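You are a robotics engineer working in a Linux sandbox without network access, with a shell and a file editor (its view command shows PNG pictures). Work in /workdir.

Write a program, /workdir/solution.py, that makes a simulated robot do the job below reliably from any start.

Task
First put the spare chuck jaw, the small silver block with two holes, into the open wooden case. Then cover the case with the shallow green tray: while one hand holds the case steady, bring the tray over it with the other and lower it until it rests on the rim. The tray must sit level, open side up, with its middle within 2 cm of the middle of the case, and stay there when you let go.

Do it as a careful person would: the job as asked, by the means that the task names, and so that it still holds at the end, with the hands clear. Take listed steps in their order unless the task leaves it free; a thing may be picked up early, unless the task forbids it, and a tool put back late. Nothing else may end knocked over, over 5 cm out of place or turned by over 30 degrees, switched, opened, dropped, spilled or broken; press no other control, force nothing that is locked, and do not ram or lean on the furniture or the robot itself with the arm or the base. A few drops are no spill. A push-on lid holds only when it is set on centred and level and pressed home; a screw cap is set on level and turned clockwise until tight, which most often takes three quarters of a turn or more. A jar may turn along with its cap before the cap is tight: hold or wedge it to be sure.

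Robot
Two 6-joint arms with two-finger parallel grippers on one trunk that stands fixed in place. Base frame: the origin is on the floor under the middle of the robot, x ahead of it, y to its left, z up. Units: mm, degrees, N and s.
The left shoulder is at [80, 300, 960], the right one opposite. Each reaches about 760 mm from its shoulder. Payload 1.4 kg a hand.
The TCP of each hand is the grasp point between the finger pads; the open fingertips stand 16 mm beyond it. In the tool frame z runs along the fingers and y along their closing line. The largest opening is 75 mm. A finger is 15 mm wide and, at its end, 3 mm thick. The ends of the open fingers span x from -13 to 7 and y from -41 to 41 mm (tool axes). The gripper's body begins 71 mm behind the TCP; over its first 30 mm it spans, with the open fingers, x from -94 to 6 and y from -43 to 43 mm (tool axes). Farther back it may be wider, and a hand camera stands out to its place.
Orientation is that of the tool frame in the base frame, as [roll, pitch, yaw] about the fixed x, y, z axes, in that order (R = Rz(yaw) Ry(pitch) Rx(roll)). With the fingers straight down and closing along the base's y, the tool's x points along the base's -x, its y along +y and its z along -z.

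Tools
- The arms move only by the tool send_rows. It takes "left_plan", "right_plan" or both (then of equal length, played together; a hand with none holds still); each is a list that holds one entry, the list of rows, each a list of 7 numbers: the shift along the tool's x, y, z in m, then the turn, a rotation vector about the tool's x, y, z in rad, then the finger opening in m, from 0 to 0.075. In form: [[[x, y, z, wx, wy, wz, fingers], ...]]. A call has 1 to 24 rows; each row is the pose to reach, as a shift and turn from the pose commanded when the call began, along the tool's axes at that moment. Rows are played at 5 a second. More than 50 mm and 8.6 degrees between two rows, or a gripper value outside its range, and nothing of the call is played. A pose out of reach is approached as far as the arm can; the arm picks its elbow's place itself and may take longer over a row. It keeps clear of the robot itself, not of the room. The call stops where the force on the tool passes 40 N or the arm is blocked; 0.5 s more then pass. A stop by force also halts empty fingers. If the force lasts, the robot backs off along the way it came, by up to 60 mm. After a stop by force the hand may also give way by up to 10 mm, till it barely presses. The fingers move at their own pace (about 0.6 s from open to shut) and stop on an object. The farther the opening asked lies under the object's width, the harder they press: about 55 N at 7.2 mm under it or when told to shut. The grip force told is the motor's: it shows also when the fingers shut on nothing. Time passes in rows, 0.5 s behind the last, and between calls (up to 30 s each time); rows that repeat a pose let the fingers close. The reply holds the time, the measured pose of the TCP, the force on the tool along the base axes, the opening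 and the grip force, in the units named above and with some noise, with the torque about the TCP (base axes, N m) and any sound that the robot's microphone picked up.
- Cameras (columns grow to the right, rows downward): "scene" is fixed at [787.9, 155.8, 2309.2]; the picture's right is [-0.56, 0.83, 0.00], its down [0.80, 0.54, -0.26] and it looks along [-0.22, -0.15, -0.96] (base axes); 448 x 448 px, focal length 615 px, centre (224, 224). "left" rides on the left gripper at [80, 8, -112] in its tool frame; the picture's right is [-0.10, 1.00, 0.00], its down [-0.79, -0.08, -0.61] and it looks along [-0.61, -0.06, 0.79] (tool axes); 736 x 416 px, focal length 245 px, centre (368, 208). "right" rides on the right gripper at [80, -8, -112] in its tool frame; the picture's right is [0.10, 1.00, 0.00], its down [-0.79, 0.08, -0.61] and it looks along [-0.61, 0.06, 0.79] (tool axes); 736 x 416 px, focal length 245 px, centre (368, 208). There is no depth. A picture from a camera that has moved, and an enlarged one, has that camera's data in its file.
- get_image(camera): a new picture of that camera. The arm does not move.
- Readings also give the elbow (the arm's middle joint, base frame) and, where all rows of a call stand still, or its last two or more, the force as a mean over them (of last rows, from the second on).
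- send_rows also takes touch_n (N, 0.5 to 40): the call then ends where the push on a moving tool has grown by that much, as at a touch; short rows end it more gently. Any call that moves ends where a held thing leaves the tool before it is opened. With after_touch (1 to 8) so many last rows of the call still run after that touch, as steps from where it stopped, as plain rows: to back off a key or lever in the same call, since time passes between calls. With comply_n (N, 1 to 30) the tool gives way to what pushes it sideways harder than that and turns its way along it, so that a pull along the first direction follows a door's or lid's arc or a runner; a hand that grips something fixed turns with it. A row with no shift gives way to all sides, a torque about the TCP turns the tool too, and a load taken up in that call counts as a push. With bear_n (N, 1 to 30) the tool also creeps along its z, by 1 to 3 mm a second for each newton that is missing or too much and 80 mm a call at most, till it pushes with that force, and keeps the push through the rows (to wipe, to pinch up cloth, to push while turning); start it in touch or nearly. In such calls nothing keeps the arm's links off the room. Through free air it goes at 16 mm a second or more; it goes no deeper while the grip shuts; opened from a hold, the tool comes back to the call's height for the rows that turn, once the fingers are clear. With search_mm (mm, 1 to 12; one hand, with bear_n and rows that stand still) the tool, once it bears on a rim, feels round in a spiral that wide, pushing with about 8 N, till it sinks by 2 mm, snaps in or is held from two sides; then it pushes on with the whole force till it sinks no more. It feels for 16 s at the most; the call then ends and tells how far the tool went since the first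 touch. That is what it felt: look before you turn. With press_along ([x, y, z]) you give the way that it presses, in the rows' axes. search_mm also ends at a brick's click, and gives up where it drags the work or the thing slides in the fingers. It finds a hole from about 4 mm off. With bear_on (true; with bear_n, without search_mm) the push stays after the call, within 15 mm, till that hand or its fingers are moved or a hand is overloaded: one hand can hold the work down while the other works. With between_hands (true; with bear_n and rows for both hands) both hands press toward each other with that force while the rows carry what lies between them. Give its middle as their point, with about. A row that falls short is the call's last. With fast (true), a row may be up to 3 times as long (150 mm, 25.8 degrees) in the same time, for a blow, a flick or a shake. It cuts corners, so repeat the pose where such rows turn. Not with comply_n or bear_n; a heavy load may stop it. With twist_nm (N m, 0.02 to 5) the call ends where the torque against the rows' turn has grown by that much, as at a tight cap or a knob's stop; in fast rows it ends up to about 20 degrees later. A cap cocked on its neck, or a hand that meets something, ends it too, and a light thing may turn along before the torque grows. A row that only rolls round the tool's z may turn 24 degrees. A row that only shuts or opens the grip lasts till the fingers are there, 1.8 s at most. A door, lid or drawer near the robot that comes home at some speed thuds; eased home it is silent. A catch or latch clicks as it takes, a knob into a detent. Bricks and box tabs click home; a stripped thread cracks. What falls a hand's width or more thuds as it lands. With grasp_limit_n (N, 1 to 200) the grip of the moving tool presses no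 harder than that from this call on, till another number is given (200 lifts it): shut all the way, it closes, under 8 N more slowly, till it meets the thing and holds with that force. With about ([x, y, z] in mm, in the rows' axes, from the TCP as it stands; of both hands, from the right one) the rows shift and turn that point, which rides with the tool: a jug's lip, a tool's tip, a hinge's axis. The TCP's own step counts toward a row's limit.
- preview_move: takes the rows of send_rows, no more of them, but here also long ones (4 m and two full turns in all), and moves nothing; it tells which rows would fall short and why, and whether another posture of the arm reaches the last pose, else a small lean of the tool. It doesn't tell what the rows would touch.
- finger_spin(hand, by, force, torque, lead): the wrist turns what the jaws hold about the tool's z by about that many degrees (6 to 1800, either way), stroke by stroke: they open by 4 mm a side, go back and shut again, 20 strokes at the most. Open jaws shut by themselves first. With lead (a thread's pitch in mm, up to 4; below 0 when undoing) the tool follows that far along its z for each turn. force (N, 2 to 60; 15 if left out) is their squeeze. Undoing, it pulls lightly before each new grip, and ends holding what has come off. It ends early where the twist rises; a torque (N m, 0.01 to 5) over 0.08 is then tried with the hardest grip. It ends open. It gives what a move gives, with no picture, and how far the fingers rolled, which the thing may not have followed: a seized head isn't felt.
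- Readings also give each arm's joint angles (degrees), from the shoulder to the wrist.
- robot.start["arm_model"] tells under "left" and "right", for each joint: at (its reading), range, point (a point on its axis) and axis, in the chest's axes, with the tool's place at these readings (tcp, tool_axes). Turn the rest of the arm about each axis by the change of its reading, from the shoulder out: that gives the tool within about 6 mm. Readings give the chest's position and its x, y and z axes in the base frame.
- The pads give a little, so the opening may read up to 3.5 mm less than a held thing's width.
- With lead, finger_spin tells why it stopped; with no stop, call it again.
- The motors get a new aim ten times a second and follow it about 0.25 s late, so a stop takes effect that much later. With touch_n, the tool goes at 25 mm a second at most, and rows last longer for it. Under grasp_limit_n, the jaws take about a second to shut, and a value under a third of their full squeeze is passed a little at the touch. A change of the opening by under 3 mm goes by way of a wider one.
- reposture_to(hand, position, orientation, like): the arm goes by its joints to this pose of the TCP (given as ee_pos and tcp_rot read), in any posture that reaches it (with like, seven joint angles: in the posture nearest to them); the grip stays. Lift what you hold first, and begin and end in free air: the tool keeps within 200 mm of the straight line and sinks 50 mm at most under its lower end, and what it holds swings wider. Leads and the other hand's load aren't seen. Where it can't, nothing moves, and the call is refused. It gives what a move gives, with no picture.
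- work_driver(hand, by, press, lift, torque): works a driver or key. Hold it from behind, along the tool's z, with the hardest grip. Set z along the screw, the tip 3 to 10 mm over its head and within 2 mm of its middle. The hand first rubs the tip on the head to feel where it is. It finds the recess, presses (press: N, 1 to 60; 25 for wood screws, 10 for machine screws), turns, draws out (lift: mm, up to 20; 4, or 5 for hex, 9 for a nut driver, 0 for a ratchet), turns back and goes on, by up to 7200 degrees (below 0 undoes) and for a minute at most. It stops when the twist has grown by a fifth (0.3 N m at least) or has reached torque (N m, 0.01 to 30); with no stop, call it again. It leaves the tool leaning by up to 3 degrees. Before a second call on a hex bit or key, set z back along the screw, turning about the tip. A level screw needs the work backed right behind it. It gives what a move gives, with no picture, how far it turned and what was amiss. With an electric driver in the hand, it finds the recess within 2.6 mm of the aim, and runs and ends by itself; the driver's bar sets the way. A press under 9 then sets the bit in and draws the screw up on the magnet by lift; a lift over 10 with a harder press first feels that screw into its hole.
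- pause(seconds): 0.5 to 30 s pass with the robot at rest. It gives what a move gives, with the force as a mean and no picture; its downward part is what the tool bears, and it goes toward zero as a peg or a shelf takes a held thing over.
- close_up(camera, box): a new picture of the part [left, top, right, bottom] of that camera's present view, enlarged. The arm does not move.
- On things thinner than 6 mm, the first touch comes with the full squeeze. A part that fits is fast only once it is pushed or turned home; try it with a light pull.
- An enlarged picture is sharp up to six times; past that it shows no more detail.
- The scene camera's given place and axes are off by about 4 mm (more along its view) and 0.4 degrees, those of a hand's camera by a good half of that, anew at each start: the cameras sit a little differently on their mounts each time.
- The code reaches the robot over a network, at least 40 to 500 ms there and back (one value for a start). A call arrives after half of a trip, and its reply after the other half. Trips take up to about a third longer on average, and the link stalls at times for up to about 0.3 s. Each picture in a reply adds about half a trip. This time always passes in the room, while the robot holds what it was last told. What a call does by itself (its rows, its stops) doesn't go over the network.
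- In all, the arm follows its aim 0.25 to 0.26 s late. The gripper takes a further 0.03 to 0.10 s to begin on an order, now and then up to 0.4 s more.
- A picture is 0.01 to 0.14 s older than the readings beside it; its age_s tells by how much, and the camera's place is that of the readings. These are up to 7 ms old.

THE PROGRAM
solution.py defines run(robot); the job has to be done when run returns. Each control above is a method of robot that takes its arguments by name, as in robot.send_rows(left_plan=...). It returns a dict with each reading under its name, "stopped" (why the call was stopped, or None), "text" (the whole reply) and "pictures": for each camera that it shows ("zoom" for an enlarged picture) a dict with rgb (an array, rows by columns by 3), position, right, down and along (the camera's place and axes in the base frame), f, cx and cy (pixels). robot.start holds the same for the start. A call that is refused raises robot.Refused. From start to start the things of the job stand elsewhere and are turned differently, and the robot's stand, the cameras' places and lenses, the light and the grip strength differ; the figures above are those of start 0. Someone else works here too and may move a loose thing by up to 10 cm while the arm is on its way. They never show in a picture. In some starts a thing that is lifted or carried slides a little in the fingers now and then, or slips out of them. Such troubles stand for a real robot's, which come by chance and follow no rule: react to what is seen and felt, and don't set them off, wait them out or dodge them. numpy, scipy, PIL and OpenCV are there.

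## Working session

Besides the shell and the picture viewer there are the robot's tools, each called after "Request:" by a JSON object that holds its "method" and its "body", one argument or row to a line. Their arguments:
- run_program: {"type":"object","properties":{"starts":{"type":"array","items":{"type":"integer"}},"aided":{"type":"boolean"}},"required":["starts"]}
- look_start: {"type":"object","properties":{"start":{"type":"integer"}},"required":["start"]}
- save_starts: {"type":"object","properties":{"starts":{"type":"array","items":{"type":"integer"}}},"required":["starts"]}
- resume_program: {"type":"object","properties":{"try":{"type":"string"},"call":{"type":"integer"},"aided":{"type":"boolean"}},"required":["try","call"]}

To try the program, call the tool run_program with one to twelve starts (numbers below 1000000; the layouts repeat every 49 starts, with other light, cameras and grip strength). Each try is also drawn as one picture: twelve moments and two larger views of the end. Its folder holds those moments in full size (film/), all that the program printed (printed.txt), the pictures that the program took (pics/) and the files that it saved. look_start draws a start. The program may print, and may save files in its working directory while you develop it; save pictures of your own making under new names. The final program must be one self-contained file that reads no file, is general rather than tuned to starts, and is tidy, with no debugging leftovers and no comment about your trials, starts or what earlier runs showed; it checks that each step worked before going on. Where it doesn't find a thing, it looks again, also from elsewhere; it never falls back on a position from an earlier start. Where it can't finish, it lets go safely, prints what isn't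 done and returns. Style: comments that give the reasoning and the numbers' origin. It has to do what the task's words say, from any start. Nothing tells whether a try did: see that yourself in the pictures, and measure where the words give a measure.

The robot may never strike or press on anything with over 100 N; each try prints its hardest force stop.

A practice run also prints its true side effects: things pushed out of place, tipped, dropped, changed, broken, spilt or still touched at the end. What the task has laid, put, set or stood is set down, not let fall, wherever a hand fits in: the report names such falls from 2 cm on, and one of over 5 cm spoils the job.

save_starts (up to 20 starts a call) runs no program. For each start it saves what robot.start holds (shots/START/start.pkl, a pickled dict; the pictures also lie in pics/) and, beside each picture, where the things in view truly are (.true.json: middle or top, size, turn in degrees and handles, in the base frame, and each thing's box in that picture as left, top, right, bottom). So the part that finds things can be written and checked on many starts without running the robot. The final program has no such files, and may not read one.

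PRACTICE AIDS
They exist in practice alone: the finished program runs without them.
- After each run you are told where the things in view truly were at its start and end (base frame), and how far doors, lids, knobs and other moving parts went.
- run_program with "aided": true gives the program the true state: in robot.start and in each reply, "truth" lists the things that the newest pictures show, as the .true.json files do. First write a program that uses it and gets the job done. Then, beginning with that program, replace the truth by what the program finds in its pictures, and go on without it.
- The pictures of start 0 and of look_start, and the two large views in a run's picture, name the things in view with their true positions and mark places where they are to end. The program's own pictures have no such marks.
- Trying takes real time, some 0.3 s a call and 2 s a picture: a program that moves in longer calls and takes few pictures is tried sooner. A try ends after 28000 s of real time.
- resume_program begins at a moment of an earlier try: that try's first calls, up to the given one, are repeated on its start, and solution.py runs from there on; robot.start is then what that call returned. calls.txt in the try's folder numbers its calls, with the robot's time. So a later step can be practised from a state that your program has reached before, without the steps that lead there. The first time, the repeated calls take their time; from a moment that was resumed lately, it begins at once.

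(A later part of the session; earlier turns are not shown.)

```bash
cd /workdir && cat src/e_hand.py dbg/z_debug.py dev_lib.py
```

```text
# ---------------------------------------------------------------- moving a hand

class Setback(Exception):
    """A step did not work out. The hands let go safely and the job goes on from a new look."""


# The most that a row moves, in mm and degrees; rows are played at five a second.
BRISK, STEADY, GENTLE = (36.0, 7.0), (20.0, 4.5), (5.0, 2.0)
KEEP_OFF = 28.0        # clearance wanted on the way: the arm trails its aim and cuts corners


def paced(curve, pace):
    """Poses along curve(0 ... 1), evenly spaced for the pace but for a soft start and end."""
    knots = np.linspace(0, 1, 9)
    poses = [curve(t) for t in knots]
    rows = np.cumsum([0] + [max(np.array(gap(a, b)) / pace) + 1e-6 for a, b in zip(poses, poses[1:])])
    steps = np.ones(int(rows[-1] * 1.05 + 2))
    steps[[0, -1]] = 0.5
    return np.array([curve(t) for t in np.interp(np.cumsum(steps) / steps.sum() * rows[-1], rows, knots)])


def straight(A, B, pace):
    return paced(lambda t: blend(A, B, t), pace)


def swivel(A, B, degrees, pace):
    """A straight move that turns about the vertical by so many degrees, which may be the long way round."""
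    unturned = pose(B[:3, 3], turn(UP, -degrees) @ B[:3, :3])

    def curve(t):
        T = blend(A, unturned, t)
        return pose(T[:3, 3], turn(UP, t * degrees) @ T[:3, :3])

    return paced(curve, pace)


def joint_ways(hand, A, B, pace):
    """Ways from A to B along which the joints move evenly, so that they are in reach throughout: directly,
    then by way of postures with the arm lifted and drawn in more and more. A way is a list of legs."""
    a, b = joints(hand, A), joints(hand, B)
    lifts = [np.array([0, -up, bend, 0, 0, 0]) for up, bend in
             ((0, 0), (7, 0), (12, 10), (14, 0), (22, 12), (20, 24), (24, 0), (34, 24))]

    @functools.lru_cache(None)
    def leg(start, end):
        return paced(lambda t: tool_pose(hand, (1 - t) * np.array(start) + t * np.array(end)), pace)

    if np.isnan([a, b]).any():
        return
    for i, j in sorted(itertools.product(range(len(lifts)), repeat=2), key=lambda ij: sum(ij) + max(ij)):
        stops = [tuple(q) for q in (a, a + lifts[i], b + lifts[j], b)]
        yield [leg(start, end) for start, end in zip(stops, stops[1:]) if start != end]


def level_ways(hand, A, B, pace):
    """Ways from A to B that keep a load level: up to B's height, then across, directly or with one bend."""
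    R = B[:3, :3] @ A[:3, :3].T
    short = np.degrees(np.arctan2(R[1, 0] - R[0, 1], R[0, 0] + R[1, 1]))
    a, b = np.nan_to_num([joints(hand, A), joints(hand, B)])
    degrees = short + 360 * round((b[0] - a[0] - (b[5] - a[5]) - short) / 360)
    inward = unit((arm_base(hand) - A[:3, 3]) * [1, 1, 0])
    bends = [(0, 0)] + [(r * np.cos(w), r * np.sin(w)) for r in (70, 140) for w in np.arange(8) * np.pi / 4]
    for bend, back, higher in itertools.product(bends, (0, 50, 100), (10, 45)):
        lifted = shifted(A, (B[2, 3] + higher - A[2, 3]) * UP + back * inward)
        middle = shifted(swivel(lifted, B, degrees, (1e9, 1e9))[0], np.append(bend, 0))
        legs = [straight(A, lifted, pace)]
        if bend == (0, 0):
            yield legs + [swivel(lifted, B, degrees, pace)]
        else:
            yield legs + [swivel(lifted, middle, degrees / 2, pace), swivel(middle, B, degrees / 2, pace)]


def any_ways(hand, A, B, pace):
    return itertools.chain(itertools.islice(level_ways(hand, A, B, pace), 6), joint_ways(hand, A, B, pace))


class Hand:
    """One arm. Poses given to it and by it are true ones, as far as its calibration knows."""

    def __init__(self, robot, name, readings):
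        self.robot, self.name, self.readings = robot, name, readings
        self.calibration = Calibration(name)
        self.opening = 75.0     # as ordered
        self.load = None        # what it carries: its size, and its pose in the tool frame
        self.gripped = 0.0      # the opening when it took that up
        self.source = None      # and where it was then
        self.way_out = None     # while it is in close quarters: a pose in the clear, straight from here

    @property
    def read(self):
        R = Rotation.from_euler("xyz", self.readings[self.name + "_tcp_rot"], degrees=True).as_matrix()
        return pose(self.readings[self.name + "_ee_pos"], R)

    @property
    def T(self):
        return self.calibration.true(self.read)

    @property
    def width(self):
        return max(0.0, float(self.readings[self.name + "_grip_width"]))

    def balls(self, T):
        balls = arm_balls(self.name, T, round(self.width))
        if self.load is None:
            return balls
        size, held = self.load
        return np.concatenate([balls, placed(T @ held, tray_balls() if size is TRAY else box_balls(size, 20.0))], -2)

    def play(self, poses, **options):
        """Go through poses; tells why the robot stopped, if it did. Rows count from where the hand was told
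        to be, which it trails by some mm. Counting them from the reading makes up for that."""
        reads = [self.read] + [self.calibration.reading(T) for T in poses]
        for k in range(0, len(poses), 24):
            steps = [inv(reads[k]) @ read for read in reads[k + 1:k + 25]]
            rows = [[*(S[:3, 3] / 1000), *np.radians(rotvec(S[:3, :3])), self.opening / 1000] for S in steps]
            reply = self.robot.send_rows(**{self.name + "_plan": [np.round(rows, 5).tolist()]}, **options)
            self.readings.update(reply)
            if self.load and self.width < 0.5 * self.gripped:
                self.load = None
                raise Setback(f"what the {self.name} hand carried has slipped out")
            if reply["stopped"]:
                return reply["stopped"]
        return None

    def follow(self, poses):
        stopped = self.play(poses)
        if stopped:
            raise Setback(f"the {self.name} hand was stopped: {stopped}")

    def move(self, T, pace=STEADY):
        self.follow(straight(self.T, T, pace))

    def settle(self, T, within=2.0):
        """Take out what friction and sag leave of a move."""
        for _ in range(4):
            distance, angle = gap(self.T, T)
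            if distance < within and angle < within / 2:
                break
            self.move(T)

    def fingers(self, opening, **options):
        self.opening = opening
        self.play([self.T], **options)

    def travel(self, T, blocks, other, ways=joint_ways):
        """Go to T by the first way that keeps off the blocks and the other arm, or else by the best."""
        start, pace = self.T, BRISK if self.load is None else STEADY
        neighbour = other.balls(other.T)

        def margins(poses):
            balls = self.balls(poses)
            spaces = [block.distance(balls).min(-1) for block in blocks]
            spaces.append(between(arm_balls(self.name, poses, round(self.width))[:, ::3], neighbour[::3]) - 15)
            if self.load:
                spaces.append(box_distance(poses @ self.load[1], self.load[0], neighbour))
            return np.stack(spaces + [slack(joints(self.name, poses)) * 4], -1)

        ends = np.array([start, T])
        at_ends = margins(ends)
        best = (np.inf, None)
        for legs in ways(self.name, start, T, pace):
            poses = np.concatenate(legs)
            # Close to an end no more can be asked for than there is at that end.
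            from_ends = np.linalg.norm(poses[:, None, :3, 3] - ends[:, :3, 3], axis=-1)
            wanted = np.minimum((at_ends + 0.15 * from_ends[..., None] - 5).min(1), KEEP_OFF)
            lacks = wanted - margins(poses)
            lack = lacks.max()
            if lack < best[0] - 1:
                best = (lack, legs)
                self.why = (np.unravel_index(lacks.argmax(), lacks.shape), lacks.shape, wanted.flat[lacks.argmax()].round())
            if lack < 2:
                break
        if best[0] > KEEP_OFF - 8:
            raise Setback(f"the {self.name} hand found no free way")
        self.lack = best[0]
        for leg in best[1]:
            self.follow(leg)

    def approach(self, T):
        """Go to T slowly, in steps that each aim back at the straight line; tells how many mm short of T
        something resisted. Friction hides a light touch in the force, but the soft arm (about 0.5 N a mm)
        shows it by falling behind. Getting under way against friction takes up to 20 mm by itself."""
        way = unit(T[:3, 3] - self.T[:3, 3])
        left = (T[:3, 3] - self.T[:3, 3]) @ way
        behind, wound, limit = 0.0, 0.0, 28.0
        while left > 3 and behind < limit:
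            step = min(left, 12.0)
            stopped = self.play(straight(self.T, shifted(T, (step - left) * way), GENTLE), touch_n=20)
            before, left = left, (T[:3, 3] - self.T[:3, 3]) @ way
            missed = step - (before - left)
            if missed < 0.3 * step:
                behind, wound, limit = 0.0, 0.0, 15.0
            else:
                behind, wound = behind + missed, 0.0 if stopped else wound + missed
        if left > 3 and wound:
            # Take the push back, or the hand would spring forward as it opens.
            self.play(straight(self.T, shifted(self.T, -0.8 * wound * way), STEADY))
        return left

    def grasp(self, T, width, force=200):
        """Come from the stand-off to T and shut the fingers on something this wide."""
        self.way_out = backed(T, STAND_OFF)
        self.settle(self.way_out, 6)
        if self.approach(T) > 8:
            raise Setback(f"the {self.name} hand met something on its way in")
        self.settle(T, 3.5)
        self.fingers(0.0, grasp_limit_n=force)
        # The pads give, so the opening may read up to 3.5 mm less than the width.
        if not max(1.0, width - 4.5) < self.width < width + 3:
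            raise Setback(f"the {self.name} hand shut to {self.width:.0f} mm instead of {width:.0f}")

    def lift(self, size, T):
        """Take up the thing at pose T that the fingers have shut on."""
        self.load, self.gripped = (size, inv(self.T) @ T), self.width
        self.source, self.way_out = self.T, None
        self.move(raised(self.T, 32))

    def set_down(self, T):
        """Lower the load, which should come to rest with the hand at T. Tells how far above T it did."""
        return self.approach(raised(T, -28)) - 28

    def release(self, opening):
        """Let go, and leave by the way out."""
        self.load = None
        if self.opening < opening:
            self.fingers(opening)
        if self.way_out is not None:
            way_out, self.way_out = self.way_out, None
            distance = gap(self.T, way_out)[0]
            self.approach(blend(self.T, way_out, min(1.0, 30 / max(distance, 1))))
            self.move(way_out)


# ======== debug only
np.set_printoptions(precision=1, suppress=True, linewidth=170)
_NAMES = {'jaw': 'soft chuck jaw', 'case': 'small wooden case', 'tray': 'finished parts tray'}
_print = print
def _log(*a):
    with open('log.txt', 'a') as f: _print(*a, file=f)
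def print(*a):
    _log(*a)
    if any(k in str(a[0]) for k in ('Setback', 'Not done', 'Done')): _print(*a)
_play = Hand.play
def _dplay(self, poses, **o):
    r = '?'
    try:
        r = _play(self, poses, **o)
    finally:
        R = self.readings
        _log(f"  t{R['time']:.1f} {self.name[0]} n{len(poses)} {'T' if 'touch_n' in o else ''} at {self.T[:3,3]} err {difference(self.T, poses[-1])} F {np.array(R[self.name+'_force'])} w {self.width:.1f} {(R['stopped'] or '')[:130]}", [l[:100] for l in R['text'].split('\n') if 'sound' in l.lower() or 'short' in l.lower() or 'heard' in l.lower()] or '')
    return r
Hand.play = _dplay
_travel = Hand.travel
def _dtravel(self, T, *a, **k):
    import time; t0 = time.process_time()
    try: _travel(self, T, *a, **k)
    finally: _log(f"  travel {self.name} lack {getattr(self,'lack',0):.0f} {[[int(x) for x in w] if np.ndim(w) else int(w) for w in getattr(self,'why',[])]} cpu {time.process_time()-t0:.1f}")
Hand.travel = _dtravel
_sight = Job.sight
def _dsight(self, hand, name, view):
    r = _sight(self, hand, name, view); f, d, a, m = self.last_fit
    _log(f"  sight {hand.name} {name} {r} share {f.share:.2f} seen {f.seen:.0f} d {d:.1f} a {a:.1f} match {m:.2f} cal {hand.calibration.error(hand.read)}")
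    return r
Job.sight = _dsight
_confirm = Job.confirm
def _dconfirm(self, hand, name):
    try: _confirm(self, hand, name)
    finally: _log("  confirm %s covers %.2f overlap %.2f seen %.0f shift %.1f" % (name, *self.last_confirm))
Job.confirm = _dconfirm
_survey = Job.survey
def _dsurvey(self, *a):
    try: _survey(self, *a)
    finally: _log("  survey", {n: (T[:3, 3].round().tolist(), round(heading(T))) for n, T in self.at.items()})
Job.survey = _dsurvey
_prepare = Job.prepare
_count = [0]
def _dprepare(self, view, own=None):
    import pickle
    v = _prepare(self, view, own); _count[0] += 1
    pickle.dump(dict(T=v.T, f=v.f, centre=v.centre, white=v.white, hidden=np.packbits(v.hidden), at=self.at, own=own and own.name, hands={n: (h.T, h.width, h.load) for n, h in self.hands.items()}), open(f'v{_count[0]:02d}.pkl', 'wb'))
    for t in _last.get('truth') or []:
        for n, full in _NAMES.items():
            if t['name'] == full:
                for h in self.hands.values():
                    if h.load and (h.load[0] is TRAY) == (n == 'tray') and n != 'case':
                        E = h.T @ h.load[1]
                        _log(f"  truth {n} centre {t['centre']} yaw {t['yaw']} tilt {t['tilt']} | est {apply(E, h.load[0][2]/2*UP)} yaw {heading(E):.1f} tilt {tilt(E):.1f}")
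    return v
Job.prepare = _dprepare
_last = {}
class _Spy:
    def __init__(self, robot): self._r = robot
    def __getattr__(self, k):
        a = getattr(self._r, k)
        if k not in ('get_image', 'close_up'): return a
        def f(**kw):
            r = a(**kw); _last['truth'] = r.get('truth'); return r
        return f
_run = run
def run(robot):
    _run(_Spy(robot))
import glob,pickle,json,numpy as np
np.set_printoptions(precision=1,suppress=True,linewidth=170)
for f in sorted(glob.glob('/workdir/src/*.py')): exec(compile(open(f).read(),f,'exec'))
def load(i):
    s=pickle.load(open(f'/workdir/shots/{i}/start.pkl','rb')); T={}
    for c in ['scene','left','right']:
        for t in json.load(open(f'/workdir/shots/{i}/pics/000_{c}.true.json'))['things']: T.setdefault(t['name'],t)
    return s,T
NAMES={'jaw':'soft chuck jaw','case':'small wooden case','tray':'finished parts tray'}
def tpose(T,n):
    t=T[NAMES[n]]; return standing(t['centre'],t['yaw'],t['foot_top_z'][0])
def rpose(r,h): return pose(r[h+'_ee_pos'],Rotation.from_euler('xyz',r[h+'_tcp_rot'],degrees=True).as_matrix())
def save(name,ims,cols):
    h=max(i.shape[0] for i in ims); w=max(i.shape[1] for i in ims)
    W=np.zeros((h*((len(ims)+cols-1)//cols),w*cols,3),np.uint8)
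    for k,i in enumerate(ims): W[h*(k//cols):h*(k//cols)+i.shape[0],w*(k%cols):w*(k%cols)+i.shape[1]]=np.clip(i,0,255)
    cv2.imwrite('/workdir/pics/'+name+'.png',W[...,::-1])
def draw(v,name,T,im=None,c=(255,0,0)):
    im=v.rgb.copy() if im is None else im
    pts=outline(name,T,v.T[:3,3])[0]; px,d=v.project(apply(T,pts))
    for u in px[d>20]:
        if abs(u).max()<2000: cv2.circle(im,(int(u[0]),int(u[1])),1,c,-1)
    return im
def anchor(T):
    if 'deburrer switch' in T: return np.array(T['deburrer switch']['centre'][:2])+[92,0]
    if 'deburring cone' in T: return np.array(T['deburring cone']['centre'][:2])
    return np.array(T['gauge slide']['centre'][:2])+[52,-295]
def pic(path):
    j=json.load(open(path.replace('.png','.json'))); j=dict(j); j['rgb']=cv2.imread(path)[...,::-1].copy(); return j
def views(run):
    """(path, View, data) for each picture that the program took, in order."""
    ps=[p for p in sorted(glob.glob(run+'/pics/*.png')) if not p.split('/')[-1].startswith('000_')]
    out=[]
    for k,p in enumerate(ps):
        try: d=pickle.load(open(f'{run}/v{k+1:02d}.pkl','rb'))
        except FileNotFoundError: break
        v=View(pic(p)); v.T=d['T']; v.white=d['white']; v.hidden=np.unpackbits(d['hidden'])[:v.hidden.size].reshape(v.hidden.shape)
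        out.append((p,v,d))
    return out
def wire(v,T,size,im,c=(255,0,0)):
    px=v.project(apply(T,corners(size)))[0]
    for i in range(8):
        for b in (1,2,4):
            if not i&b: cv2.line(im,tuple(px[i].round().astype(int)),tuple(px[i|b].round().astype(int)),c,1)
```

```bash
cd /workdir && cat src/f_job.py; cat dev_t8.py dev_t9.py dev_sheet.py
```

```text
# ---------------------------------------------------------------- the job

# Until the machines are found: nothing on the bench's front half is higher than the case.
UNKNOWN_ROOM = [Block(standing((1200, 0), 0), (2000, 3000), RIM), Block(standing((1560, 0), 0), (2000, 3000), 1300),
                Block(standing((300, -850), 0), (1200, 400), 1500), ROBOT_BEAM]
JAW_LOW, JAW_HIGH = np.array([230.0, -540.0]), np.array([760.0, 360.0])     # where the jaw is looked for
JAW_LIES = (JAW, JAW[[0, 2, 1]], JAW[[2, 1, 0]])    # its size upright or upside down, on a side, on an end
CENTRED = 14.0         # of the 20 mm allowed between the middles, the rest is kept for the error of measuring


def footprint(T, size, more=30.0):
    """Points all over a thing and a little round it."""
    x, y = np.meshgrid(*(np.linspace(-half - more, half + more, 6) for half in size[:2] / 2))
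    return apply(T, np.vstack([np.stack([x, y, z + 0 * x], -1).reshape(-1, 3) for z in (0, size[2])]))


class Job:
    def __init__(self, robot):
        self.robot = robot
        readings = dict(robot.start)
        self.left, self.right = (Hand(robot, name, readings) for name in SIDE)
        self.hands = {"left": self.left, "right": self.right}
        self.first_picture = robot.start["pictures"]["scene"]
        self.white = {name: View(picture).grey() for name, picture in robot.start["pictures"].items()}
        self.machines = None
        self.at = {}            # poses of what stands free, as the scene camera has them
        self.sizes = {"jaw": JAW, "case": CASE, "tray": TRAY}
        self.jaw_marked = True  # its sockets are on top
        self.jaw_handled = self.jaw_in = False
        self.tray_home = None   # where the tray last stood on the bench

    def other(self, hand):
        return self.left if hand is self.right else self.right

    def blocks(self, *without):
        things = [solid(T, self.sizes[name]) for name, T in self.at.items() if name not in without]
        return (self.machines or UNKNOWN_ROOM) + things

    def travel(self, hand, T, ways=joint_ways):
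        hand.travel(T, self.blocks() + [BENCH_TOP], self.other(hand), ways)

    # ---- looking

    def prepare(self, view, own=None):
        """Set a picture's white and mark the arms in it. A hand is where its own camera expects it."""
        view.white = self.white[own.name if own else "scene"]
        for hand in self.hands.values():
            margin = 2 if hand is own else 8 if hand.calibration.sightings else 14
            view.hide(hand.name, hand.T, hand.width, margin)
            if hand.load and hand.load[0] is not TRAY:
                view.paint(apply(hand.T @ hand.load[1], corners(hand.load[0])), 6, view.hidden)
        return view

    def scene_view(self, points=None):
        """A picture of the scene camera, enlarged to these points if any are given."""
        if points is None:
            return self.prepare(View(self.robot.get_image(camera="scene")["pictures"]["scene"]))
        whole = View(self.first_picture)
        pixels = whole.project(points)[0]
        side = int(np.clip(np.ptp(pixels, axis=0).max(), whole.size.min() / 6, whole.size.min()))
        corner = np.clip((pixels.max(0) + pixels.min(0) - side) / 2, 0, whole.size - side).astype(int)
        box = [int(v) for v in (*corner, *(corner + side))]
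        return self.prepare(View(self.robot.close_up(camera="scene", box=box)["pictures"]["zoom"]))

    def hand_view(self, hand):
        view = View(self.robot.get_image(camera=hand.name)["pictures"][hand.name])
        view.T = hand.T @ inv(hand.read) @ view.T
        return self.prepare(view, hand)

    def sight(self, hand, name, view):
        """Find the case or the tray in a picture of a hand's camera, and learn from it where that hand is.
        False if the thing is not where it is thought to be."""
        learnt = min(len(hand.calibration.sightings), 1)
        sigma, reach, limits = (([15, 15, 15, 5, 5, 5], 56, (40, 12)), ([8, 8, 6, 2, 2, 2], 40, (22, 6)))[learnt]
        fit = fit_outline(view, name, self.at[name], sigma, hand.T[:3, 3], reach)
        step = gap(self.at[name] @ inv(fit.T) @ hand.T, hand.T)
        match = overlap(view, name, fit.T)
        self.last_fit = (fit, *step, match)
        if fit.share < 0.55 or fit.seen < 120 or match < 0.72 or np.any(np.greater(step, limits)):
            return False
        hand.calibration.learn(hand.read, fit)
        return True

    def confirm(self, hand, name):
        """Just before a hand goes in: is the thing still in its place, to the scene camera and to the hand's?"""
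        view, points = self.scene_view(), footprint(self.at[name], self.sizes[name], 0)
        fit = fit_from_afar(view, name, self.at[name], 14)
        stirred = fit.seen > 100 and gap(fit.T, self.at[name])[0] > 12
        self.last_confirm = (view.covers(points), overlap(view, name, self.at[name]), fit.seen, gap(fit.T, self.at[name])[0])
        if stirred or (view.covers(points) > 0.3 and overlap(view, name, self.at[name]) < 0.65):
            raise Setback(f"the {name} has been moved")
        if not self.sight(hand, name, self.hand_view(hand)):
            raise Setback(f"the {hand.name} hand does not see the {name} where it was")

    def look_at(self, hand, point, like=None, leans=(10, 22, 34, 46)):
        """Take a hand's camera to where the things round a point show well, in a posture near that of `like`."""
        towards = np.degrees(np.arctan2(*(point - arm_base(hand.name))[1::-1]))
        poses = []
        for yaw, lean, distance in itertools.product(towards + np.arange(-75, 76, 25), leans, (300, 340)):
            # The fingers hide least of what lies a little beyond their tips, 14 degrees off their direction.
            R = tool(yaw, lean)
            poses.append(pose(point - R @ (distance * np.array([-0.25, 0, 0.97]) + [80, 0, -112]), R))
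        poses, other = np.array(poses), self.other(hand)
        balls = hand.balls(poses)
        merit = grade(reach(hand.name, poses), clearance(balls, self.blocks()) / 55,
                      between(balls[:, ::3], other.balls(other.T)[::3]) / 90)
        if like is None:
            merit -= np.array([180 - tilt(T) for T in poses]) / 200
        else:
            merit -= np.linalg.norm(np.nan_to_num(joints(hand.name, poses) - joints(hand.name, like)), axis=1) / 600
        self.travel(hand, poses[merit.argmax()])

    def calibrate(self, hand, name, like=None):
        self.look_at(hand, apply(self.at[name], self.sizes[name][2] / 2 * UP), like)
        self.confirm(hand, name)

    def park(self, points):
        """Fold the arms to where they hide the least of these points from the scene camera."""
        for hand in self.hands.values():
            choices = [hand.T]
            for swing in SIDE[hand.name] * np.array([45, 20, 70, 0, 95, -20]):
                choices.append(pose(arm_base(hand.name) + turn(UP, swing) @ [250, 0, 80], tool(swing, 25)))
            costs = []
            for T in choices:
                view = View(self.first_picture)
                view.hide(hand.name, T, 75, 15)
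                cramped = max(0, 40 - clearance(hand.balls(T), self.blocks()))
                costs.append(cramped / 50 - view.covers(points) + gap(T, hand.T)[0] / 20000)
            # Staying put is only a choice for a hand that is folded already.
            costs[0] += gap(hand.T, pose(arm_base(hand.name)))[0] > 300
            if np.argmin(costs):
                self.travel(hand, choices[np.argmin(costs)])

    # ---- finding the things

    def find_case(self, view):
        """With the tray on it little of the case shows, and the search starts from where it was."""
        fit = search_box(view, "case")
        if fit and fit.share > 0.6 and overlap(view, "case", fit.T) > 0.7:
            return standing(fit.T[:2, 3], heading(fit.T))
        if "case" in self.at and self.tray_home is not None:
            view = self.scene_view(footprint(self.at["case"], CASE))
            view.hidden |= cv2.dilate((view.colour("tray") > 0).astype(np.uint8), np.ones((7, 7)))
            fit = fit_from_afar(view, "case", self.at["case"])
            if fit.share > 0.6 and overlap(view, "case", fit.T) > 0.6:
                return standing(fit.T[:2, 3], heading(fit.T))
        return None

    def find_tray(self, view):
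        """The tray stands on the bench, or lies on the rim, or has slid off and leans against the case."""
        fit = search_box(view, "tray")
        if fit is None or "case" not in self.at:
            return None
        case = self.at["case"]
        if clearance(placed(fit.T, tray_balls()), [solid(case, CASE)]) > -6:
            self.tray_home = standing(fit.T[:2, 3], heading(fit.T))
            return self.tray_home if fit.share > 0.6 else None
        start = (search_box(view, "tray", RIM) or fit).T
        view = self.scene_view(footprint(start, TRAY, 50))
        fit = fit_from_afar(view, "tray", start)
        if fit.share > 0.75 and abs(apply(inv(case), fit.T[:3, 3])[:2]).max() < CASE[0] / 2:
            return standing(fit.T[:2, 3], heading(fit.T), RIM)
        return None

    def find_jaw(self, view, low=JAW_LOW, high=JAW_HIGH):
        """Search a picture for the jaw, and confirm a find of the scene camera in an enlarged picture."""
        lies = [(JAW, True)] + [(size, False) for size in JAW_LIES] * self.jaw_handled
        best = (0.45, None)
        for size, marked in lies:
            for score, T in search_jaw(view, low, high, size, marked, keep=4):
                if score < 0.2 or clearance(np.append(T[:3, 3] + 10 * UP, 5)[None], self.blocks("jaw")) < 0:
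                    continue
                if view.T[2, 3] > 1500:
                    close = self.scene_view(footprint(T, size, 60))
                    score, T = (search_jaw(close, T[:2, 3] - 25, T[:2, 3] + 25, size, marked, 1.0) or [(0, T)])[0]
                print("jaw candidate", size, marked, round(score, 2), T[:2, 3], round(heading(T)))
                if score > best[0]:
                    best, self.sizes["jaw"], self.jaw_marked = (score, T), size, marked
                    if marked:
                        return T
        return best[1]

    def survey(self):
        """Find all that is needed, with the arms out of the way; what is missed, again from other postures."""
        x, y = np.meshgrid(np.linspace(280, 700, 8), np.linspace(-420, 680, 18))
        bench = np.stack([x, y, 0 * x + BENCH + 40], -1).reshape(-1, 3)
        carried = any(hand.load for hand in self.hands.values())
        for attempt in range(3):
            known = [footprint(T, self.sizes[name]) for name, T in self.at.items()]
            self.park(np.vstack([bench] + known) if attempt == 0 else bench)
            view = self.scene_view()
            if self.machines is None and (axis := search_machines(view)) is not None:
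                self.machines = machine_blocks(axis)
            finders = {"case": self.find_case, "tray": self.find_tray}
            if not self.jaw_in and not carried:
                finders["jaw"] = self.find_jaw
            missed = [] if self.machines else ["machines"]
            for name, finder in finders.items():
                if (T := finder(view)) is None:
                    missed.append(name)
                else:
                    self.at[name] = T
            if missed == ["jaw"]:
                self.at.pop("jaw", None)
                if self.jaw_handled and self.jaw_shows_in_case(view):
                    return
            if not missed:
                return
            hidden = view.sample(view.hidden.astype(np.float32), view.project(bench)[0]) > 0
            if not hidden.any():
                break
            bench = bench[hidden]
        if missed != ["jaw"] or not self.search_by_hand():
            raise Setback("not found: " + ", ".join(missed))

    def jaw_shows_in_case(self, view):
        """The jaw's smallest face has 1280 mm2; half of that is taken as a sign of it."""
        print("foreign area", foreign_area(view, self.at["case"]))
        self.jaw_in = foreign_area(view, self.at["case"]) > 640
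        return self.jaw_in

    def search_by_hand(self):
        """The case's walls and the machines hide parts of the bench from the scene camera: look there."""
        hand, case = self.right, self.at["case"]
        self.calibrate(hand, "case")
        if self.jaw_shows_in_case(self.hand_view(hand)):
            return True
        for xy in (case[:2, 3] - (0, 190), (420, -380), (560, -330), case[:2, 3] + (150, -60)):
            self.look_at(hand, np.append(xy, BENCH + 20))
            if (T := self.find_jaw(self.hand_view(hand), np.array(xy) - 150.0, np.array(xy) + 150.0)) is not None:
                self.at["jaw"] = T
                return True
        return False

    # ---- the jaw

    def take_jaw(self):
        """Pick the jaw up. If the case needs another grasp than its place allowed, stand it elsewhere first."""
        jaw, size = self.at["jaw"], self.sizes["jaw"]
        merit, name, grasp, opening, spot = plan_jaw(jaw, size, self.at["case"], self.blocks("jaw", "case"))
        print("jaw plan", merit, name, opening, None if grasp is None else (grasp[:3, 3], gap(grasp, squared(grasp))[1]), spot)
        if merit <= 0:
            raise Setback("there is no room for a hand at the jaw")
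        hand = self.hands[name]
        hand.opening = opening
        if not hand.calibration.sightings:
            self.calibrate(hand, "case", jaw @ grasp)
        self.travel(hand, backed(jaw @ grasp, STAND_OFF))
        view = self.hand_view(hand)
        found = search_jaw(view, jaw[:2, 3] - 25, jaw[:2, 3] + 25, size, self.jaw_marked, 1.0)
        print("hand sees jaw", [(round(s, 2), T[:2, 3], round(heading(T))) for s, T in found], jaw[:2, 3], heading(jaw))
        if not found or found[0][0] < 0.25:
            raise Setback("the jaw has been moved")
        seen = found[0][1]
        jaw = standing(seen[:2, 3], heading(jaw) + (heading(seen) - heading(jaw) + 90) % 180 - 90)
        self.jaw_handled = True
        hand.grasp(jaw @ grasp, size[1])
        del self.at["jaw"]
        hand.lift(size, hand.T @ inv(squared(inv(jaw) @ hand.T)))
        if spot is not None:
            self.put_down(hand, spot @ inv(hand.load[1]))
            self.at["jaw"] = spot

    def put_down(self, hand, T):
        """Stand a hand's load on the bench, with the hand at T."""
        opening = TRAY_OPEN if hand.load[0] is TRAY else hand.load[0][1] + 2 * JAW_PLAY
        self.travel(hand, raised(T, 35), any_ways)
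        hand.way_out = backed(T, STAND_OFF)
        hand.set_down(T)
        hand.release(opening)

    def place_jaw(self, hand):
        """Stand the jaw on the case's floor, and look that it is there."""
        size, held = hand.load[0], inv(hand.load[1])
        merit, place = plan_jaw_place(hand.name, held, size, self.at["case"], self.blocks("case"))
        if merit <= 0:
            self.put_down(hand, hand.source)
            raise Setback("the case cannot be reached with this grasp")
        above = raised(place @ held, RIM + OVER_RIM - place[2, 3])
        self.travel(hand, above, any_ways)
        self.confirm(hand, "case")
        hand.settle(above, 6)
        hand.way_out = above
        height = hand.set_down(place @ held)
        print("jaw rests", height)
        if not -20 < height < 25:
            hand.move(above)
            raise Setback("the jaw did not come to rest on the case's floor")
        hand.release(size[1] + 2 * JAW_LOOSE)
        if not self.jaw_shows_in_case(self.hand_view(hand)):
            raise Setback("the jaw does not show in the case")

    def put_jaw_in(self):
        if "jaw" in self.at:
            self.take_jaw()
        for hand in self.hands.values():
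            if hand.load:
                self.place_jaw(hand)

    # ---- the tray

    def take_tray(self, grasp):
        hand, tray = self.left, self.at["tray"]
        self.travel(hand, backed(tray @ grasp, STAND_OFF))
        self.confirm(hand, "tray")
        hand.grasp(tray @ grasp, TRAY_WALL)
        del self.at["tray"]
        hand.lift(TRAY, tray)
        self.measure_tray_in_hand()

    def measure_tray_in_hand(self):
        """The tray may turn or slide between the pads; the hand's camera tells how it lies now."""
        hand = self.left
        fit = fit_outline(self.hand_view(hand), "tray", hand.T @ hand.load[1], [4, 4, 4, 6, 6, 6], hand.T[:3, 3], 56)
        print("in hand", fit.share, fit.seen, difference(hand.T @ hand.load[1], fit.T), tilt(fit.T))
        if fit.share < 0.6:
            raise Setback("the tray does not show in the hand")
        hand.load = (TRAY, inv(hand.T) @ fit.T)

    def tray_error(self):
        """How far to the side the scene camera has the carried tray from where the hand thinks it is."""
        tray = self.left.T @ self.left.load[1]
        fit = fit_from_afar(self.scene_view(footprint(tray, TRAY, 40)), "tray", tray)
        print("scene sees tray", fit.share, fit.seen, difference(tray, fit.T))
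        return (fit.T - tray)[:3, 3] * (fit.share > 0.6 and fit.seen > 150)

    def cover_case(self):
        left, right, case = self.left, self.right, self.at["case"]
        merit, grasp, final, hold = plan_cover(self.at["tray"], case, self.machines)
        print("cover plan", merit, heading(final))
        if merit <= 0:
            raise Setback("the hands cannot reach both the case and the tray")
        left.opening, right.opening = TRAY_OPEN, CASE_OPEN
        if not right.calibration.sightings:
            self.calibrate(right, "case", case @ hold)
        self.calibrate(left, "case", final @ grasp)
        self.calibrate(left, "tray", self.at["tray"] @ grasp)

        self.travel(right, backed(case @ hold, STAND_OFF))
        self.confirm(right, "case")
        # A hard pinch would tip the case to suit the fingers; 20 N on two pads is well over its weight.
        right.grasp(case @ hold, CASE_WALL, force=20)
        self.take_tray(grasp)

        # The holding hand's body overhangs the tray's place, so the tray comes down a little to the other side.
        away = final[:3, 1] * np.sign(final[:3, 1] @ (final[:3, 3] - right.T[:3, 3]))
        self.travel(left, shifted(final, OVER_RIM * UP + 20 * away) @ inv(left.load[1]), level_ways)
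        goal = shifted(final, 3 * away)
        self.measure_tray_in_hand()
        error = self.tray_error()
        for _ in range(3):
            T = shifted(goal, -error) @ inv(left.load[1])
            left.way_out = raised(T, OVER_RIM)
            left.settle(raised(T, 18), 4)
            height = left.set_down(T)
            error = self.tray_error()
            miss = np.linalg.norm(((left.T @ left.load[1] - goal)[:3, 3] + error)[:2])
            print("tray rests", height, "miss", miss)
            if abs(height) < 14 and miss < 8:
                break
            left.move(raised(left.T, 26))
            self.measure_tray_in_hand()
        else:
            raise Setback("the tray does not come to rest in the middle of the rim")
        left.way_out = backed(left.T, STAND_OFF)
        self.at["tray"] = final
        left.release(TRAY_OPEN)
        right.release(CASE_LOOSE)

    def take_tray_off(self):
        """The tray lies on the case, but not as it should: stand it back on the bench for a new try."""
        raise Setback("take off")

    # ---- the whole

    def tray_offset(self):
        """Distance between the middles if the tray lies on the rim, else None."""
        if "tray" in self.at and self.at["tray"][2, 3] == RIM:
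            return np.linalg.norm((self.at["tray"] - self.at["case"])[:2, 3])
        return None

    def next_step(self):
        """Look, and do what is next. True when nothing is left to do."""
        self.survey()
        offset = self.tray_offset()
        if self.jaw_in and offset is not None and offset < CENTRED:
            print(f"Done: the jaw is in the case and the tray rests on the rim, {offset:.0f} mm from the middle.")
            return True
        if self.at["tray"] is not self.tray_home:
            self.take_tray_off()
        elif self.jaw_in:
            self.cover_case()
        else:
            self.put_jaw_in()
        return False

    def recover(self, final=False):
        """After a setback: stand the tray back where it was, and get the hands out. The jaw may stay in hand."""
        for hand in self.hands.values():
            try:
                if hand.load and hand.way_out is not None:
                    way_out, hand.way_out = hand.way_out, None
                    hand.move(way_out)
                if hand.load and (final or hand.load[0] is TRAY):
                    self.put_down(hand, hand.source)
            except (Setback, self.robot.Refused) as setback:
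                print(f"Setback: {setback}.")
                if hand.load:
                    hand.approach(raised(hand.T, -250))
                    hand.way_out = backed(hand.T, STAND_OFF)
                    hand.load = None
            if not hand.load:
                hand.release(hand.width + 14 if hand.opening == 0 else 0)


def run(robot):
    job = Job(robot)
    # The hands start with their tips below the case's rim, perhaps right beside it.
    for hand in job.hands.values():
        hand.move(raised(hand.T, 70), BRISK)
    for _ in range(12):
        try:
            if job.next_step():
                return
        except (Setback, robot.Refused) as setback:
            print(f"Setback: {setback}.")
            job.recover()
    job.recover(final=True)
    print("Not done:", "the tray is not on the case." if job.jaw_in else "the jaw is not in the case, nor the tray on it.")
from dev_lib import *
import time,sys
def lean(G): return np.degrees(np.arctan2(-(G[:2,2]@unit(G[:2,0])),-G[2,2]))
for i in range(49):
    s,T=load(i); B=machine_blocks(anchor(T)); jaw,case,tray=[tpose(T,n) for n in ('jaw','case','tray')]
    t0=time.time(); m,h,g,op,spot=plan_jaw(jaw,JAW,case,B+[solid(tray,TRAY)]); t1=time.time()
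    o=f'{i:2d} jaw {m:.2f} '; m0=m
    if h:
        q=squared(g); r=rotvec(g[:3,:3]@q[:3,:3].T); H=jaw@g; balls=arm_balls(h,H,op)
        o+=f'{h[0]} lean {lean(q):3.0f} roll {r[0]:3.0f} tw {r[2]:3.0f} at {g[:3,3]} op {op} slack {reach(h,H,20)*12:.0f} room {clearance(balls,B):.0f} case {clearance(balls,[solid(case,CASE)]):.0f} jaw {clearance(balls,[solid(jaw,JAW)]):.0f} {"" if spot is None else spot[:2,3]}'
    if m0<0.85 or i<3: print(o,f'{t1-t0:.1f}s')
from dev_lib import *
import time
def err(T,T0,m): return f"{T[:2,3]-T0[:2,3]} {(heading(T)-heading(T0)+m/2)%m-m/2:.1f}"
for i in range(49):
    s,T=load(i); v=View(s['pictures']['scene']); v.white=v.grey()
    for h in SIDE: v.hide(h,rpose(s,h),75,10)
    o=f'{i:2d} '; t0=time.time()
    for n,m in (('case',90),('tray',180)):
        f=search_box(v,n); o+=f"{n} {err(f.T,tpose(T,n),m)} {f.share:.2f} | " if f else n+' none | '
    a=search_machines(v); o+=f'axis {None if a is None else a-anchor(T)} | '; t1=time.time()
    J=search_jaw(v,np.array([280,-480.]),np.array([720,200.]))
    o+=f"jaw vis {v.covers(apply(tpose(T,'jaw'),corners(JAW))):.1f} "+' '.join(f"{sc:.2f}"+('*' if gap(Tj,tpose(T,'jaw'))[0]<25 else '') for sc,Tj in J)
    print(o,err(J[0][1],tpose(T,'jaw'),180) if J else '')
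print(t1-t0,time.time()-t1)
import sys
from PIL import Image
# usage: out cols scale files...
out=sys.argv[1]; cols=int(sys.argv[2]); sc=float(sys.argv[3]); ims=[Image.open(f).convert('RGB') for f in sys.argv[4:]]
ims=[i.resize((int(i.width*sc),int(i.height*sc)),Image.LANCZOS) if sc!=1 else i for i in ims]
w=max(i.width for i in ims); h=max(i.height for i in ims)
W=Image.new('RGB',(w*cols,h*((len(ims)+cols-1)//cols)))
for k,i in enumerate(ims): W.paste(i,(w*(k%cols),h*(k//cols)))
W.save(out)
```

View /workdir/start0/pics/000_scene.png

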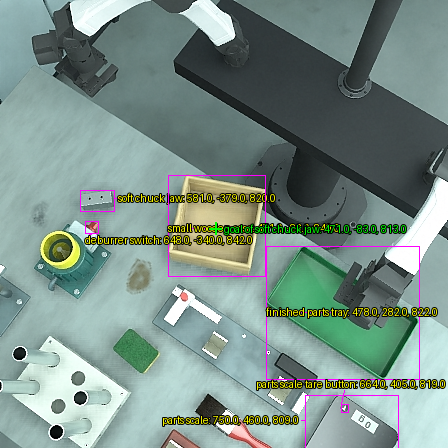

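```bash
cd /workdir && ls runs; ls runs/012_start23 | head -30; cat runs/012_start23/log.txt | cut -c1-220 | head -70
```

```text
004_start0
005_start0
006_start0
007_start0
007_start39
007_start7
008_start1
009_start1
010_start2
010_start3
010_start4
010_start5
010_start6
010_start8
011_start10
011_start11
011_start12
011_start13
011_start14
011_start9
012_start21
012_start23
012_start28
012_start29
012_start30
012_start31
012_start34
012_start36
012_start37
012_start44
012_start47
012_start58
013_start23
calls.txt
film
film.png
log.txt
pics
printed.txt
solution.py
v01.pkl
v02.pkl
v03.pkl
v04.pkl
v05.pkl
v06.pkl
v07.pkl
v08.pkl
v09.pkl
v10.pkl
v11.pkl
v12.pkl
v13.pkl
v14.pkl
v15.pkl
v16.pkl
v17.pkl
v18.pkl
v19.pkl
v20.pkl
v21.pkl
v22.pkl
v23.pkl
  t1.4 l n4  at [399.9 297.4 953.6] err [ 0.8  0.7  6.1  0.1 -1.   0.1] F [-4.4 -0.5 -3.1] w 75.0  
  t2.9 r n4  at [ 397.1 -299.3  949.7] err [ 1.9 -0.1  5.1  0.  -1.1 -0. ] F [ 0.2  0.3 -2.4] w 75.0  
  t6.2 l n13  at [ 144.2  534.4 1041.5] err [ 1.3  0.5 -1.5  0.2  0.4 -0.7] F [1.2 2.2 1.4] w 75.0  
  travel left lack -8 [[0, 1], [13, 7], 11] cpu 0.1
  t8.3 r n7  at [ 294.4 -386.7 1043.5] err [ 0.5  1.2 -3.5 -0.   0.4 -0.4] F [ 3.  -0.6  3.2] w 75.0  
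  travel right lack -14 [[0, 1], [7, 7], 13] cpu 0.0
jaw candidate [78. 32. 40.] True 0.89 [609.3 -58.3] 70
  survey {'case': ([402.0, 78.0, 800.0], 12), 'tray': ([409.0, 487.0, 800.0], 90), 'jaw': ([609.0, -58.0, 800.0], 70)}
jaw plan 0.7672914036346731 right 66.0 (array([-22. ,   0.6,  29.2]), np.float64(9.0)) None
  t16.4 r n19  at [ 418.1  -19.5 1003.4] err [-2.5  2.7 -3.2  0.3  1.   1. ] F [-6.  -2.4 -2.1] w 66.0  
  travel right lack -34 [[18, 17], [19, 18], 28] cpu 0.1
  sight right case True share 0.91 seen 632 d 16.9 a 5.1 match 0.96 cal [ -0.4 -16.5  -4.9  -2.3   2.9  -3.2]
  confirm case covers 1.00 overlap 0.95 seen 912 shift 0.0
  t19.2 r n8  at [587.8 -95.1 879.4] err [-1.6 -4.1 -4.8 -0.7  0.6 -0.9] F [-2.1 -2.   1.5] w 66.0  
  travel right lack -5 [[7, 14], [8, 18], 21] cpu 0.1
hand sees jaw [(0.44, array([612.5, -53.4]), 70)] [609.3 -58.3] 70.0
  t21.0 r n4 T at [595.  -94.8 872.4] err [-3.7  4.1 -3.6  0.   0.5  0.5] F [-8.7 -4.5  0.2] w 66.0  
  t22.5 r n4 T at [597.5 -92.7 870.1] err [-3.8  5.2 -8.6 -0.   0.7  0.7] F [-2.5 -4.2  4.5] w 66.0  
  t23.9 r n4 T at [600.6 -83.6 864. ] err [-5.8 -2.5 -5.7 -0.4  1.7  0.2] F [ 5.4 -2.3  5.1] w 65.7  
  t25.5 r n5 T at [601.3 -81.9 857. ] err [-3.7 -0.7 -7.1 -0.8  1.   0.1] F [-6.  -5.8  3.9] w 65.7  
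  t27.1 r n4 T at [604.7 -81.9 854.7] err [ -5.1   1.9 -11.1  -0.9   1.3   0.1] F [0.8 0.1 0. ] w 66.0 stopped in row 4 (right hand): the force on the tool changed by as much as was asked; the commanded pose now lies on 
  t28.8 r n5 T at [604.9 -81.1 852.8] err [ -4.4   2.2 -11.9  -0.8   1.2   0.2] F [-2.5 -2.   2. ] w 66.0  
  t29.8 r n2  at [604.2 -81.9 852.7] err [-1.6 -2.2  7.1  0.1 -0.   0.1] F [5.5 1.3 3.4] w 66.0  
Setback: the right hand met something on its way in.
  t31.2 r n4 T at [594.4 -86.4 852.6] err [ 3.7 -0.6  9.1  0.3 -1.   0.2] F [7.3 1.8 1. ] w 66.0  
  t32.9 r n5 T at [587.2 -90.7 856.9] err [ 7.4  0.8  9.8  1.2 -2.2 -0.3] F [-1.   0.  -2.9] w 66.0  
  t34.5 r n5 T at [590.8 -92.9 878. ] err [-0.7 -0.8 -4.7  0.1  0.4 -0.2] F [4.8 2.6 0.7] w 66.0  
  t35.5 r n2  at [590.5 -94.6 874.8] err [-1.1  0.2 -0.2 -0.2  0.1 -0.1] F [12.1  4.1  0.8] w 66.0  
  t38.9 r n13  at [ 310.2 -298.8 1041.2] err [-0.2 -1.2 -1.2 -0.7  1.4 -0.9] F [ 3.4 -0.2  3.7] w 66.0  
  travel right lack 0 [[1, 2], [13, 18], 28] cpu 0.1
jaw candidate [78. 32. 40.] True 0.89 [609.3 -58.3] 70
  survey {'case': ([438.0, 24.0, 800.0], 22), 'tray': ([409.0, 487.0, 800.0], 90), 'jaw': ([609.0, -58.0, 800.0], 70)}
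jaw plan 0.32069877406341296 right 46.0 (array([-22.,   0.,  26.]), np.float64(0.0)) None
  t45.6 r n13  at [ 598.3 -115.1  937. ] err [ 0.1 10.  -1.4  0.2 -0.3  1.4] F [ 1.5 -0.3 -0.3] w 45.9  
  t46.9 r n3  at [ 591.7 -106.2  868.4] err [-0.1 -0.7  0.2 -0.2  0.4 -0.2] F [ 1.4 -0.4  2.7] w 45.9  
  travel right lack -2 [[14, 0], [16, 18], 6] cpu 0.1
hand sees jaw [(0.39, array([614. , -58.2]), 70)] [609.3 -58.3] 70.0
  t48.6 r n4 T at [596.7 -98.8 859.9] err [-1.7 -1.2 -1.2 -0.   0.3 -0.4] F [-6.9 -2.  -1.5] w 45.9  
  t50.1 r n4 T at [595.8 -94.6 847.7] err [ 2.7  0.9  1.2  0.  -0.6 -0.2] F [-8.9 -2.9 -1.3] w 45.9  
  t51.5 r n4 T at [604.6 -86.  840.9] err [-2.9 -1.6 -1.4 -0.2  0.4 -0. ] F [-14.1  -4.8  -0.6] w 45.9  
  t53.0 r n4 T at [603.2 -81.9 827.2] err [ 2.   0.8  2.2 -0.1 -0.2 -0. ] F [3.7 1.2 1.1] w 45.9  
  t54.1 r n2 T at [605.8 -79.1 827.5] err [ 0.7  0.2 -1.5 -0.1 -0.   0. ] F [-13.6  -5.5  -1.1] w 45.9  
  t55.1 r n1  at [609.8 -77.8 831.3] err [-4.  -1.3 -3.8 -0.   0.7  0.2] F [10.3  2.   4.2] w 31.8  
  t56.4 r n3  at [614.6 -77.1 857.2] err [-4.7 -0.6  6.1 -0.5  1.9  0. ] F [-37.2 -12.6  -3.3] w 31.8  ["right hand out of reach, approached as far as the arm can: row 3 (row 3: the arm can't take that pos"]
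  t58.4 r n9  at [598.4 -83.2 824.8] err [ -4.4  -0.4 179.8   4.3 -15.   -0.1] F [ 5.5  1.3 -0.3] w 31.8 stopped in row 2 (right hand): the force on the tool passed its limit at 40 N (the readings are from after the stop
  travel right lack -4 [[0, 0], [22, 18], 10] cpu 0.5
Setback: the right hand was stopped: stopped in row 2 (right hand): the force on the tool passed its limit at 40 N (the readings are from after the stop); the commanded pose is now the measured one.
  t61.4 r n9  at [583.4 -91.2 970.6] err [ 1.7  3.9  0.3  1.  -0.2  0.5] F [ 2.4  1.6 -0.8] w 31.8  
  t67.7 r n25  at [ 293.5 -384.4 1027.1] err [ 1.4 -1.1 12.9 -2.  -0.  -0.8] F [ 1.8 -0.4 -1.7] w 31.8  
  travel right lack 0 [[5, 12], [34, 18], 28] cpu 0.6
  truth jaw centre [319.0, -376.0, 1014.0] yaw 163.0 tilt 13 | est [ 310.  -389.6 1012.2] yaw -18.8 tilt 11.2
  survey {'case': ([438.0, 24.0, 800.0], 22), 'tray': ([409.0, 487.0, 800.0], 90)}
  t70.1 r n5  at [ 292.  -383.9  970.5] err [ 1.5 -0.5 -1.2 -0.3 -0.2  0.2] F [ 3.6 -0.9  0.1] w 31.8  
  t75.6 r n24  at [420.6   8.3 952.5] err [-0.7  8.6  6.8  2.1  0.1  0.5] F [-4.8 -5.9 -4. ] w 31.8  
  travel right lack -2 [[23, 12], [29, 18], 28] cpu 0.2
  truth jaw centre [439.0, 19.0, 937.0] yaw -157.0 tilt 4 | est [439.1  15.  940.9] yaw 21.2 tilt 2.2
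  truth jaw centre [440.0, 19.0, 937.0] yaw -157.0 tilt 4 | est [439.1  15.  940.9] yaw 21.2 tilt 2.2
  sight right case True share 0.99 seen 408 d 7.4 a 3.4 match 0.96 cal [  4.3 -16.9 -12.9  -1.5   4.2  -2.3]
  confirm case covers 0.75 overlap 0.95 seen 708 shift 0.2
  t77.1 r n2  at [420.2  17.2 950.5] err [-0.2 -0.3  8.9  1.3 -1.1 -0.9] F [ 4.4  3.6 -2.2] w 31.8  
  t78.1 r n2  at [419.9  16.9 962.2] err [ 0.  -0.  -2.9 -0.1  0.3 -0. ] F [ 4.5  4.6 -1.4] w 31.8  
  t79.5 r n4 T at [420.3  16.8 954.6] err [-0.4  0.1 -4.4 -0.2  0.5  0. ] F [ 2.3  2.2 -0.7] w 31.8  
  t81.0 r n4 T at [420.2  17.3 948.1] err [-0.2 -0.4 -5.5 -0.4  0.5  0.1] F [-0.4  0.7  0.3] w 31.8  
  t82.4 r n4 T at [420.1  16.9 937.3] err [-0.2  0.  -1.2 -0.2  0.1  0.1] F [ 0.9 -0.2 -0.2] w 31.8  
  t83.9 r n4 T at [421.1  17.7 924.6] err [-1.2 -0.8  0.7 -0.2 -0.1  0.1] F [-3.1 -2.2 -2.7] w 31.8  
  t85.3 r n4 T at [419.9  17.4 912.8] err [ 0.1 -0.5 -0.2 -0.1 -0.1  0. ] F [1.1 1.2 0. ] w 31.8  
  t86.7 r n4 T at [420.   17.6 901.5] err [-0.1 -0.7 -0.7  0.1  0.   0. ] F [ 0.   0.  -1.1] w 31.8  
  t88.2 r n4 T at [419.7  16.9 889.2] err [0.2 0.  0.3 0.1 0.1 0.1] F [ 0.   0.1 -0.3] w 31.8  
  t89.6 r n4 T at [420.1  16.9 877.4] err [-0.1 -0.  -0.2 -0.   0.2  0.1] F [-0.8  0.2 -1. ] w 31.8  
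  t91.1 r n4 T at [421.   18.8 865.6] err [-1.  -1.9 -0.2 -0.  -0.2 -0. ] F [-0.4 -0.2  1.7] w 31.8  
```

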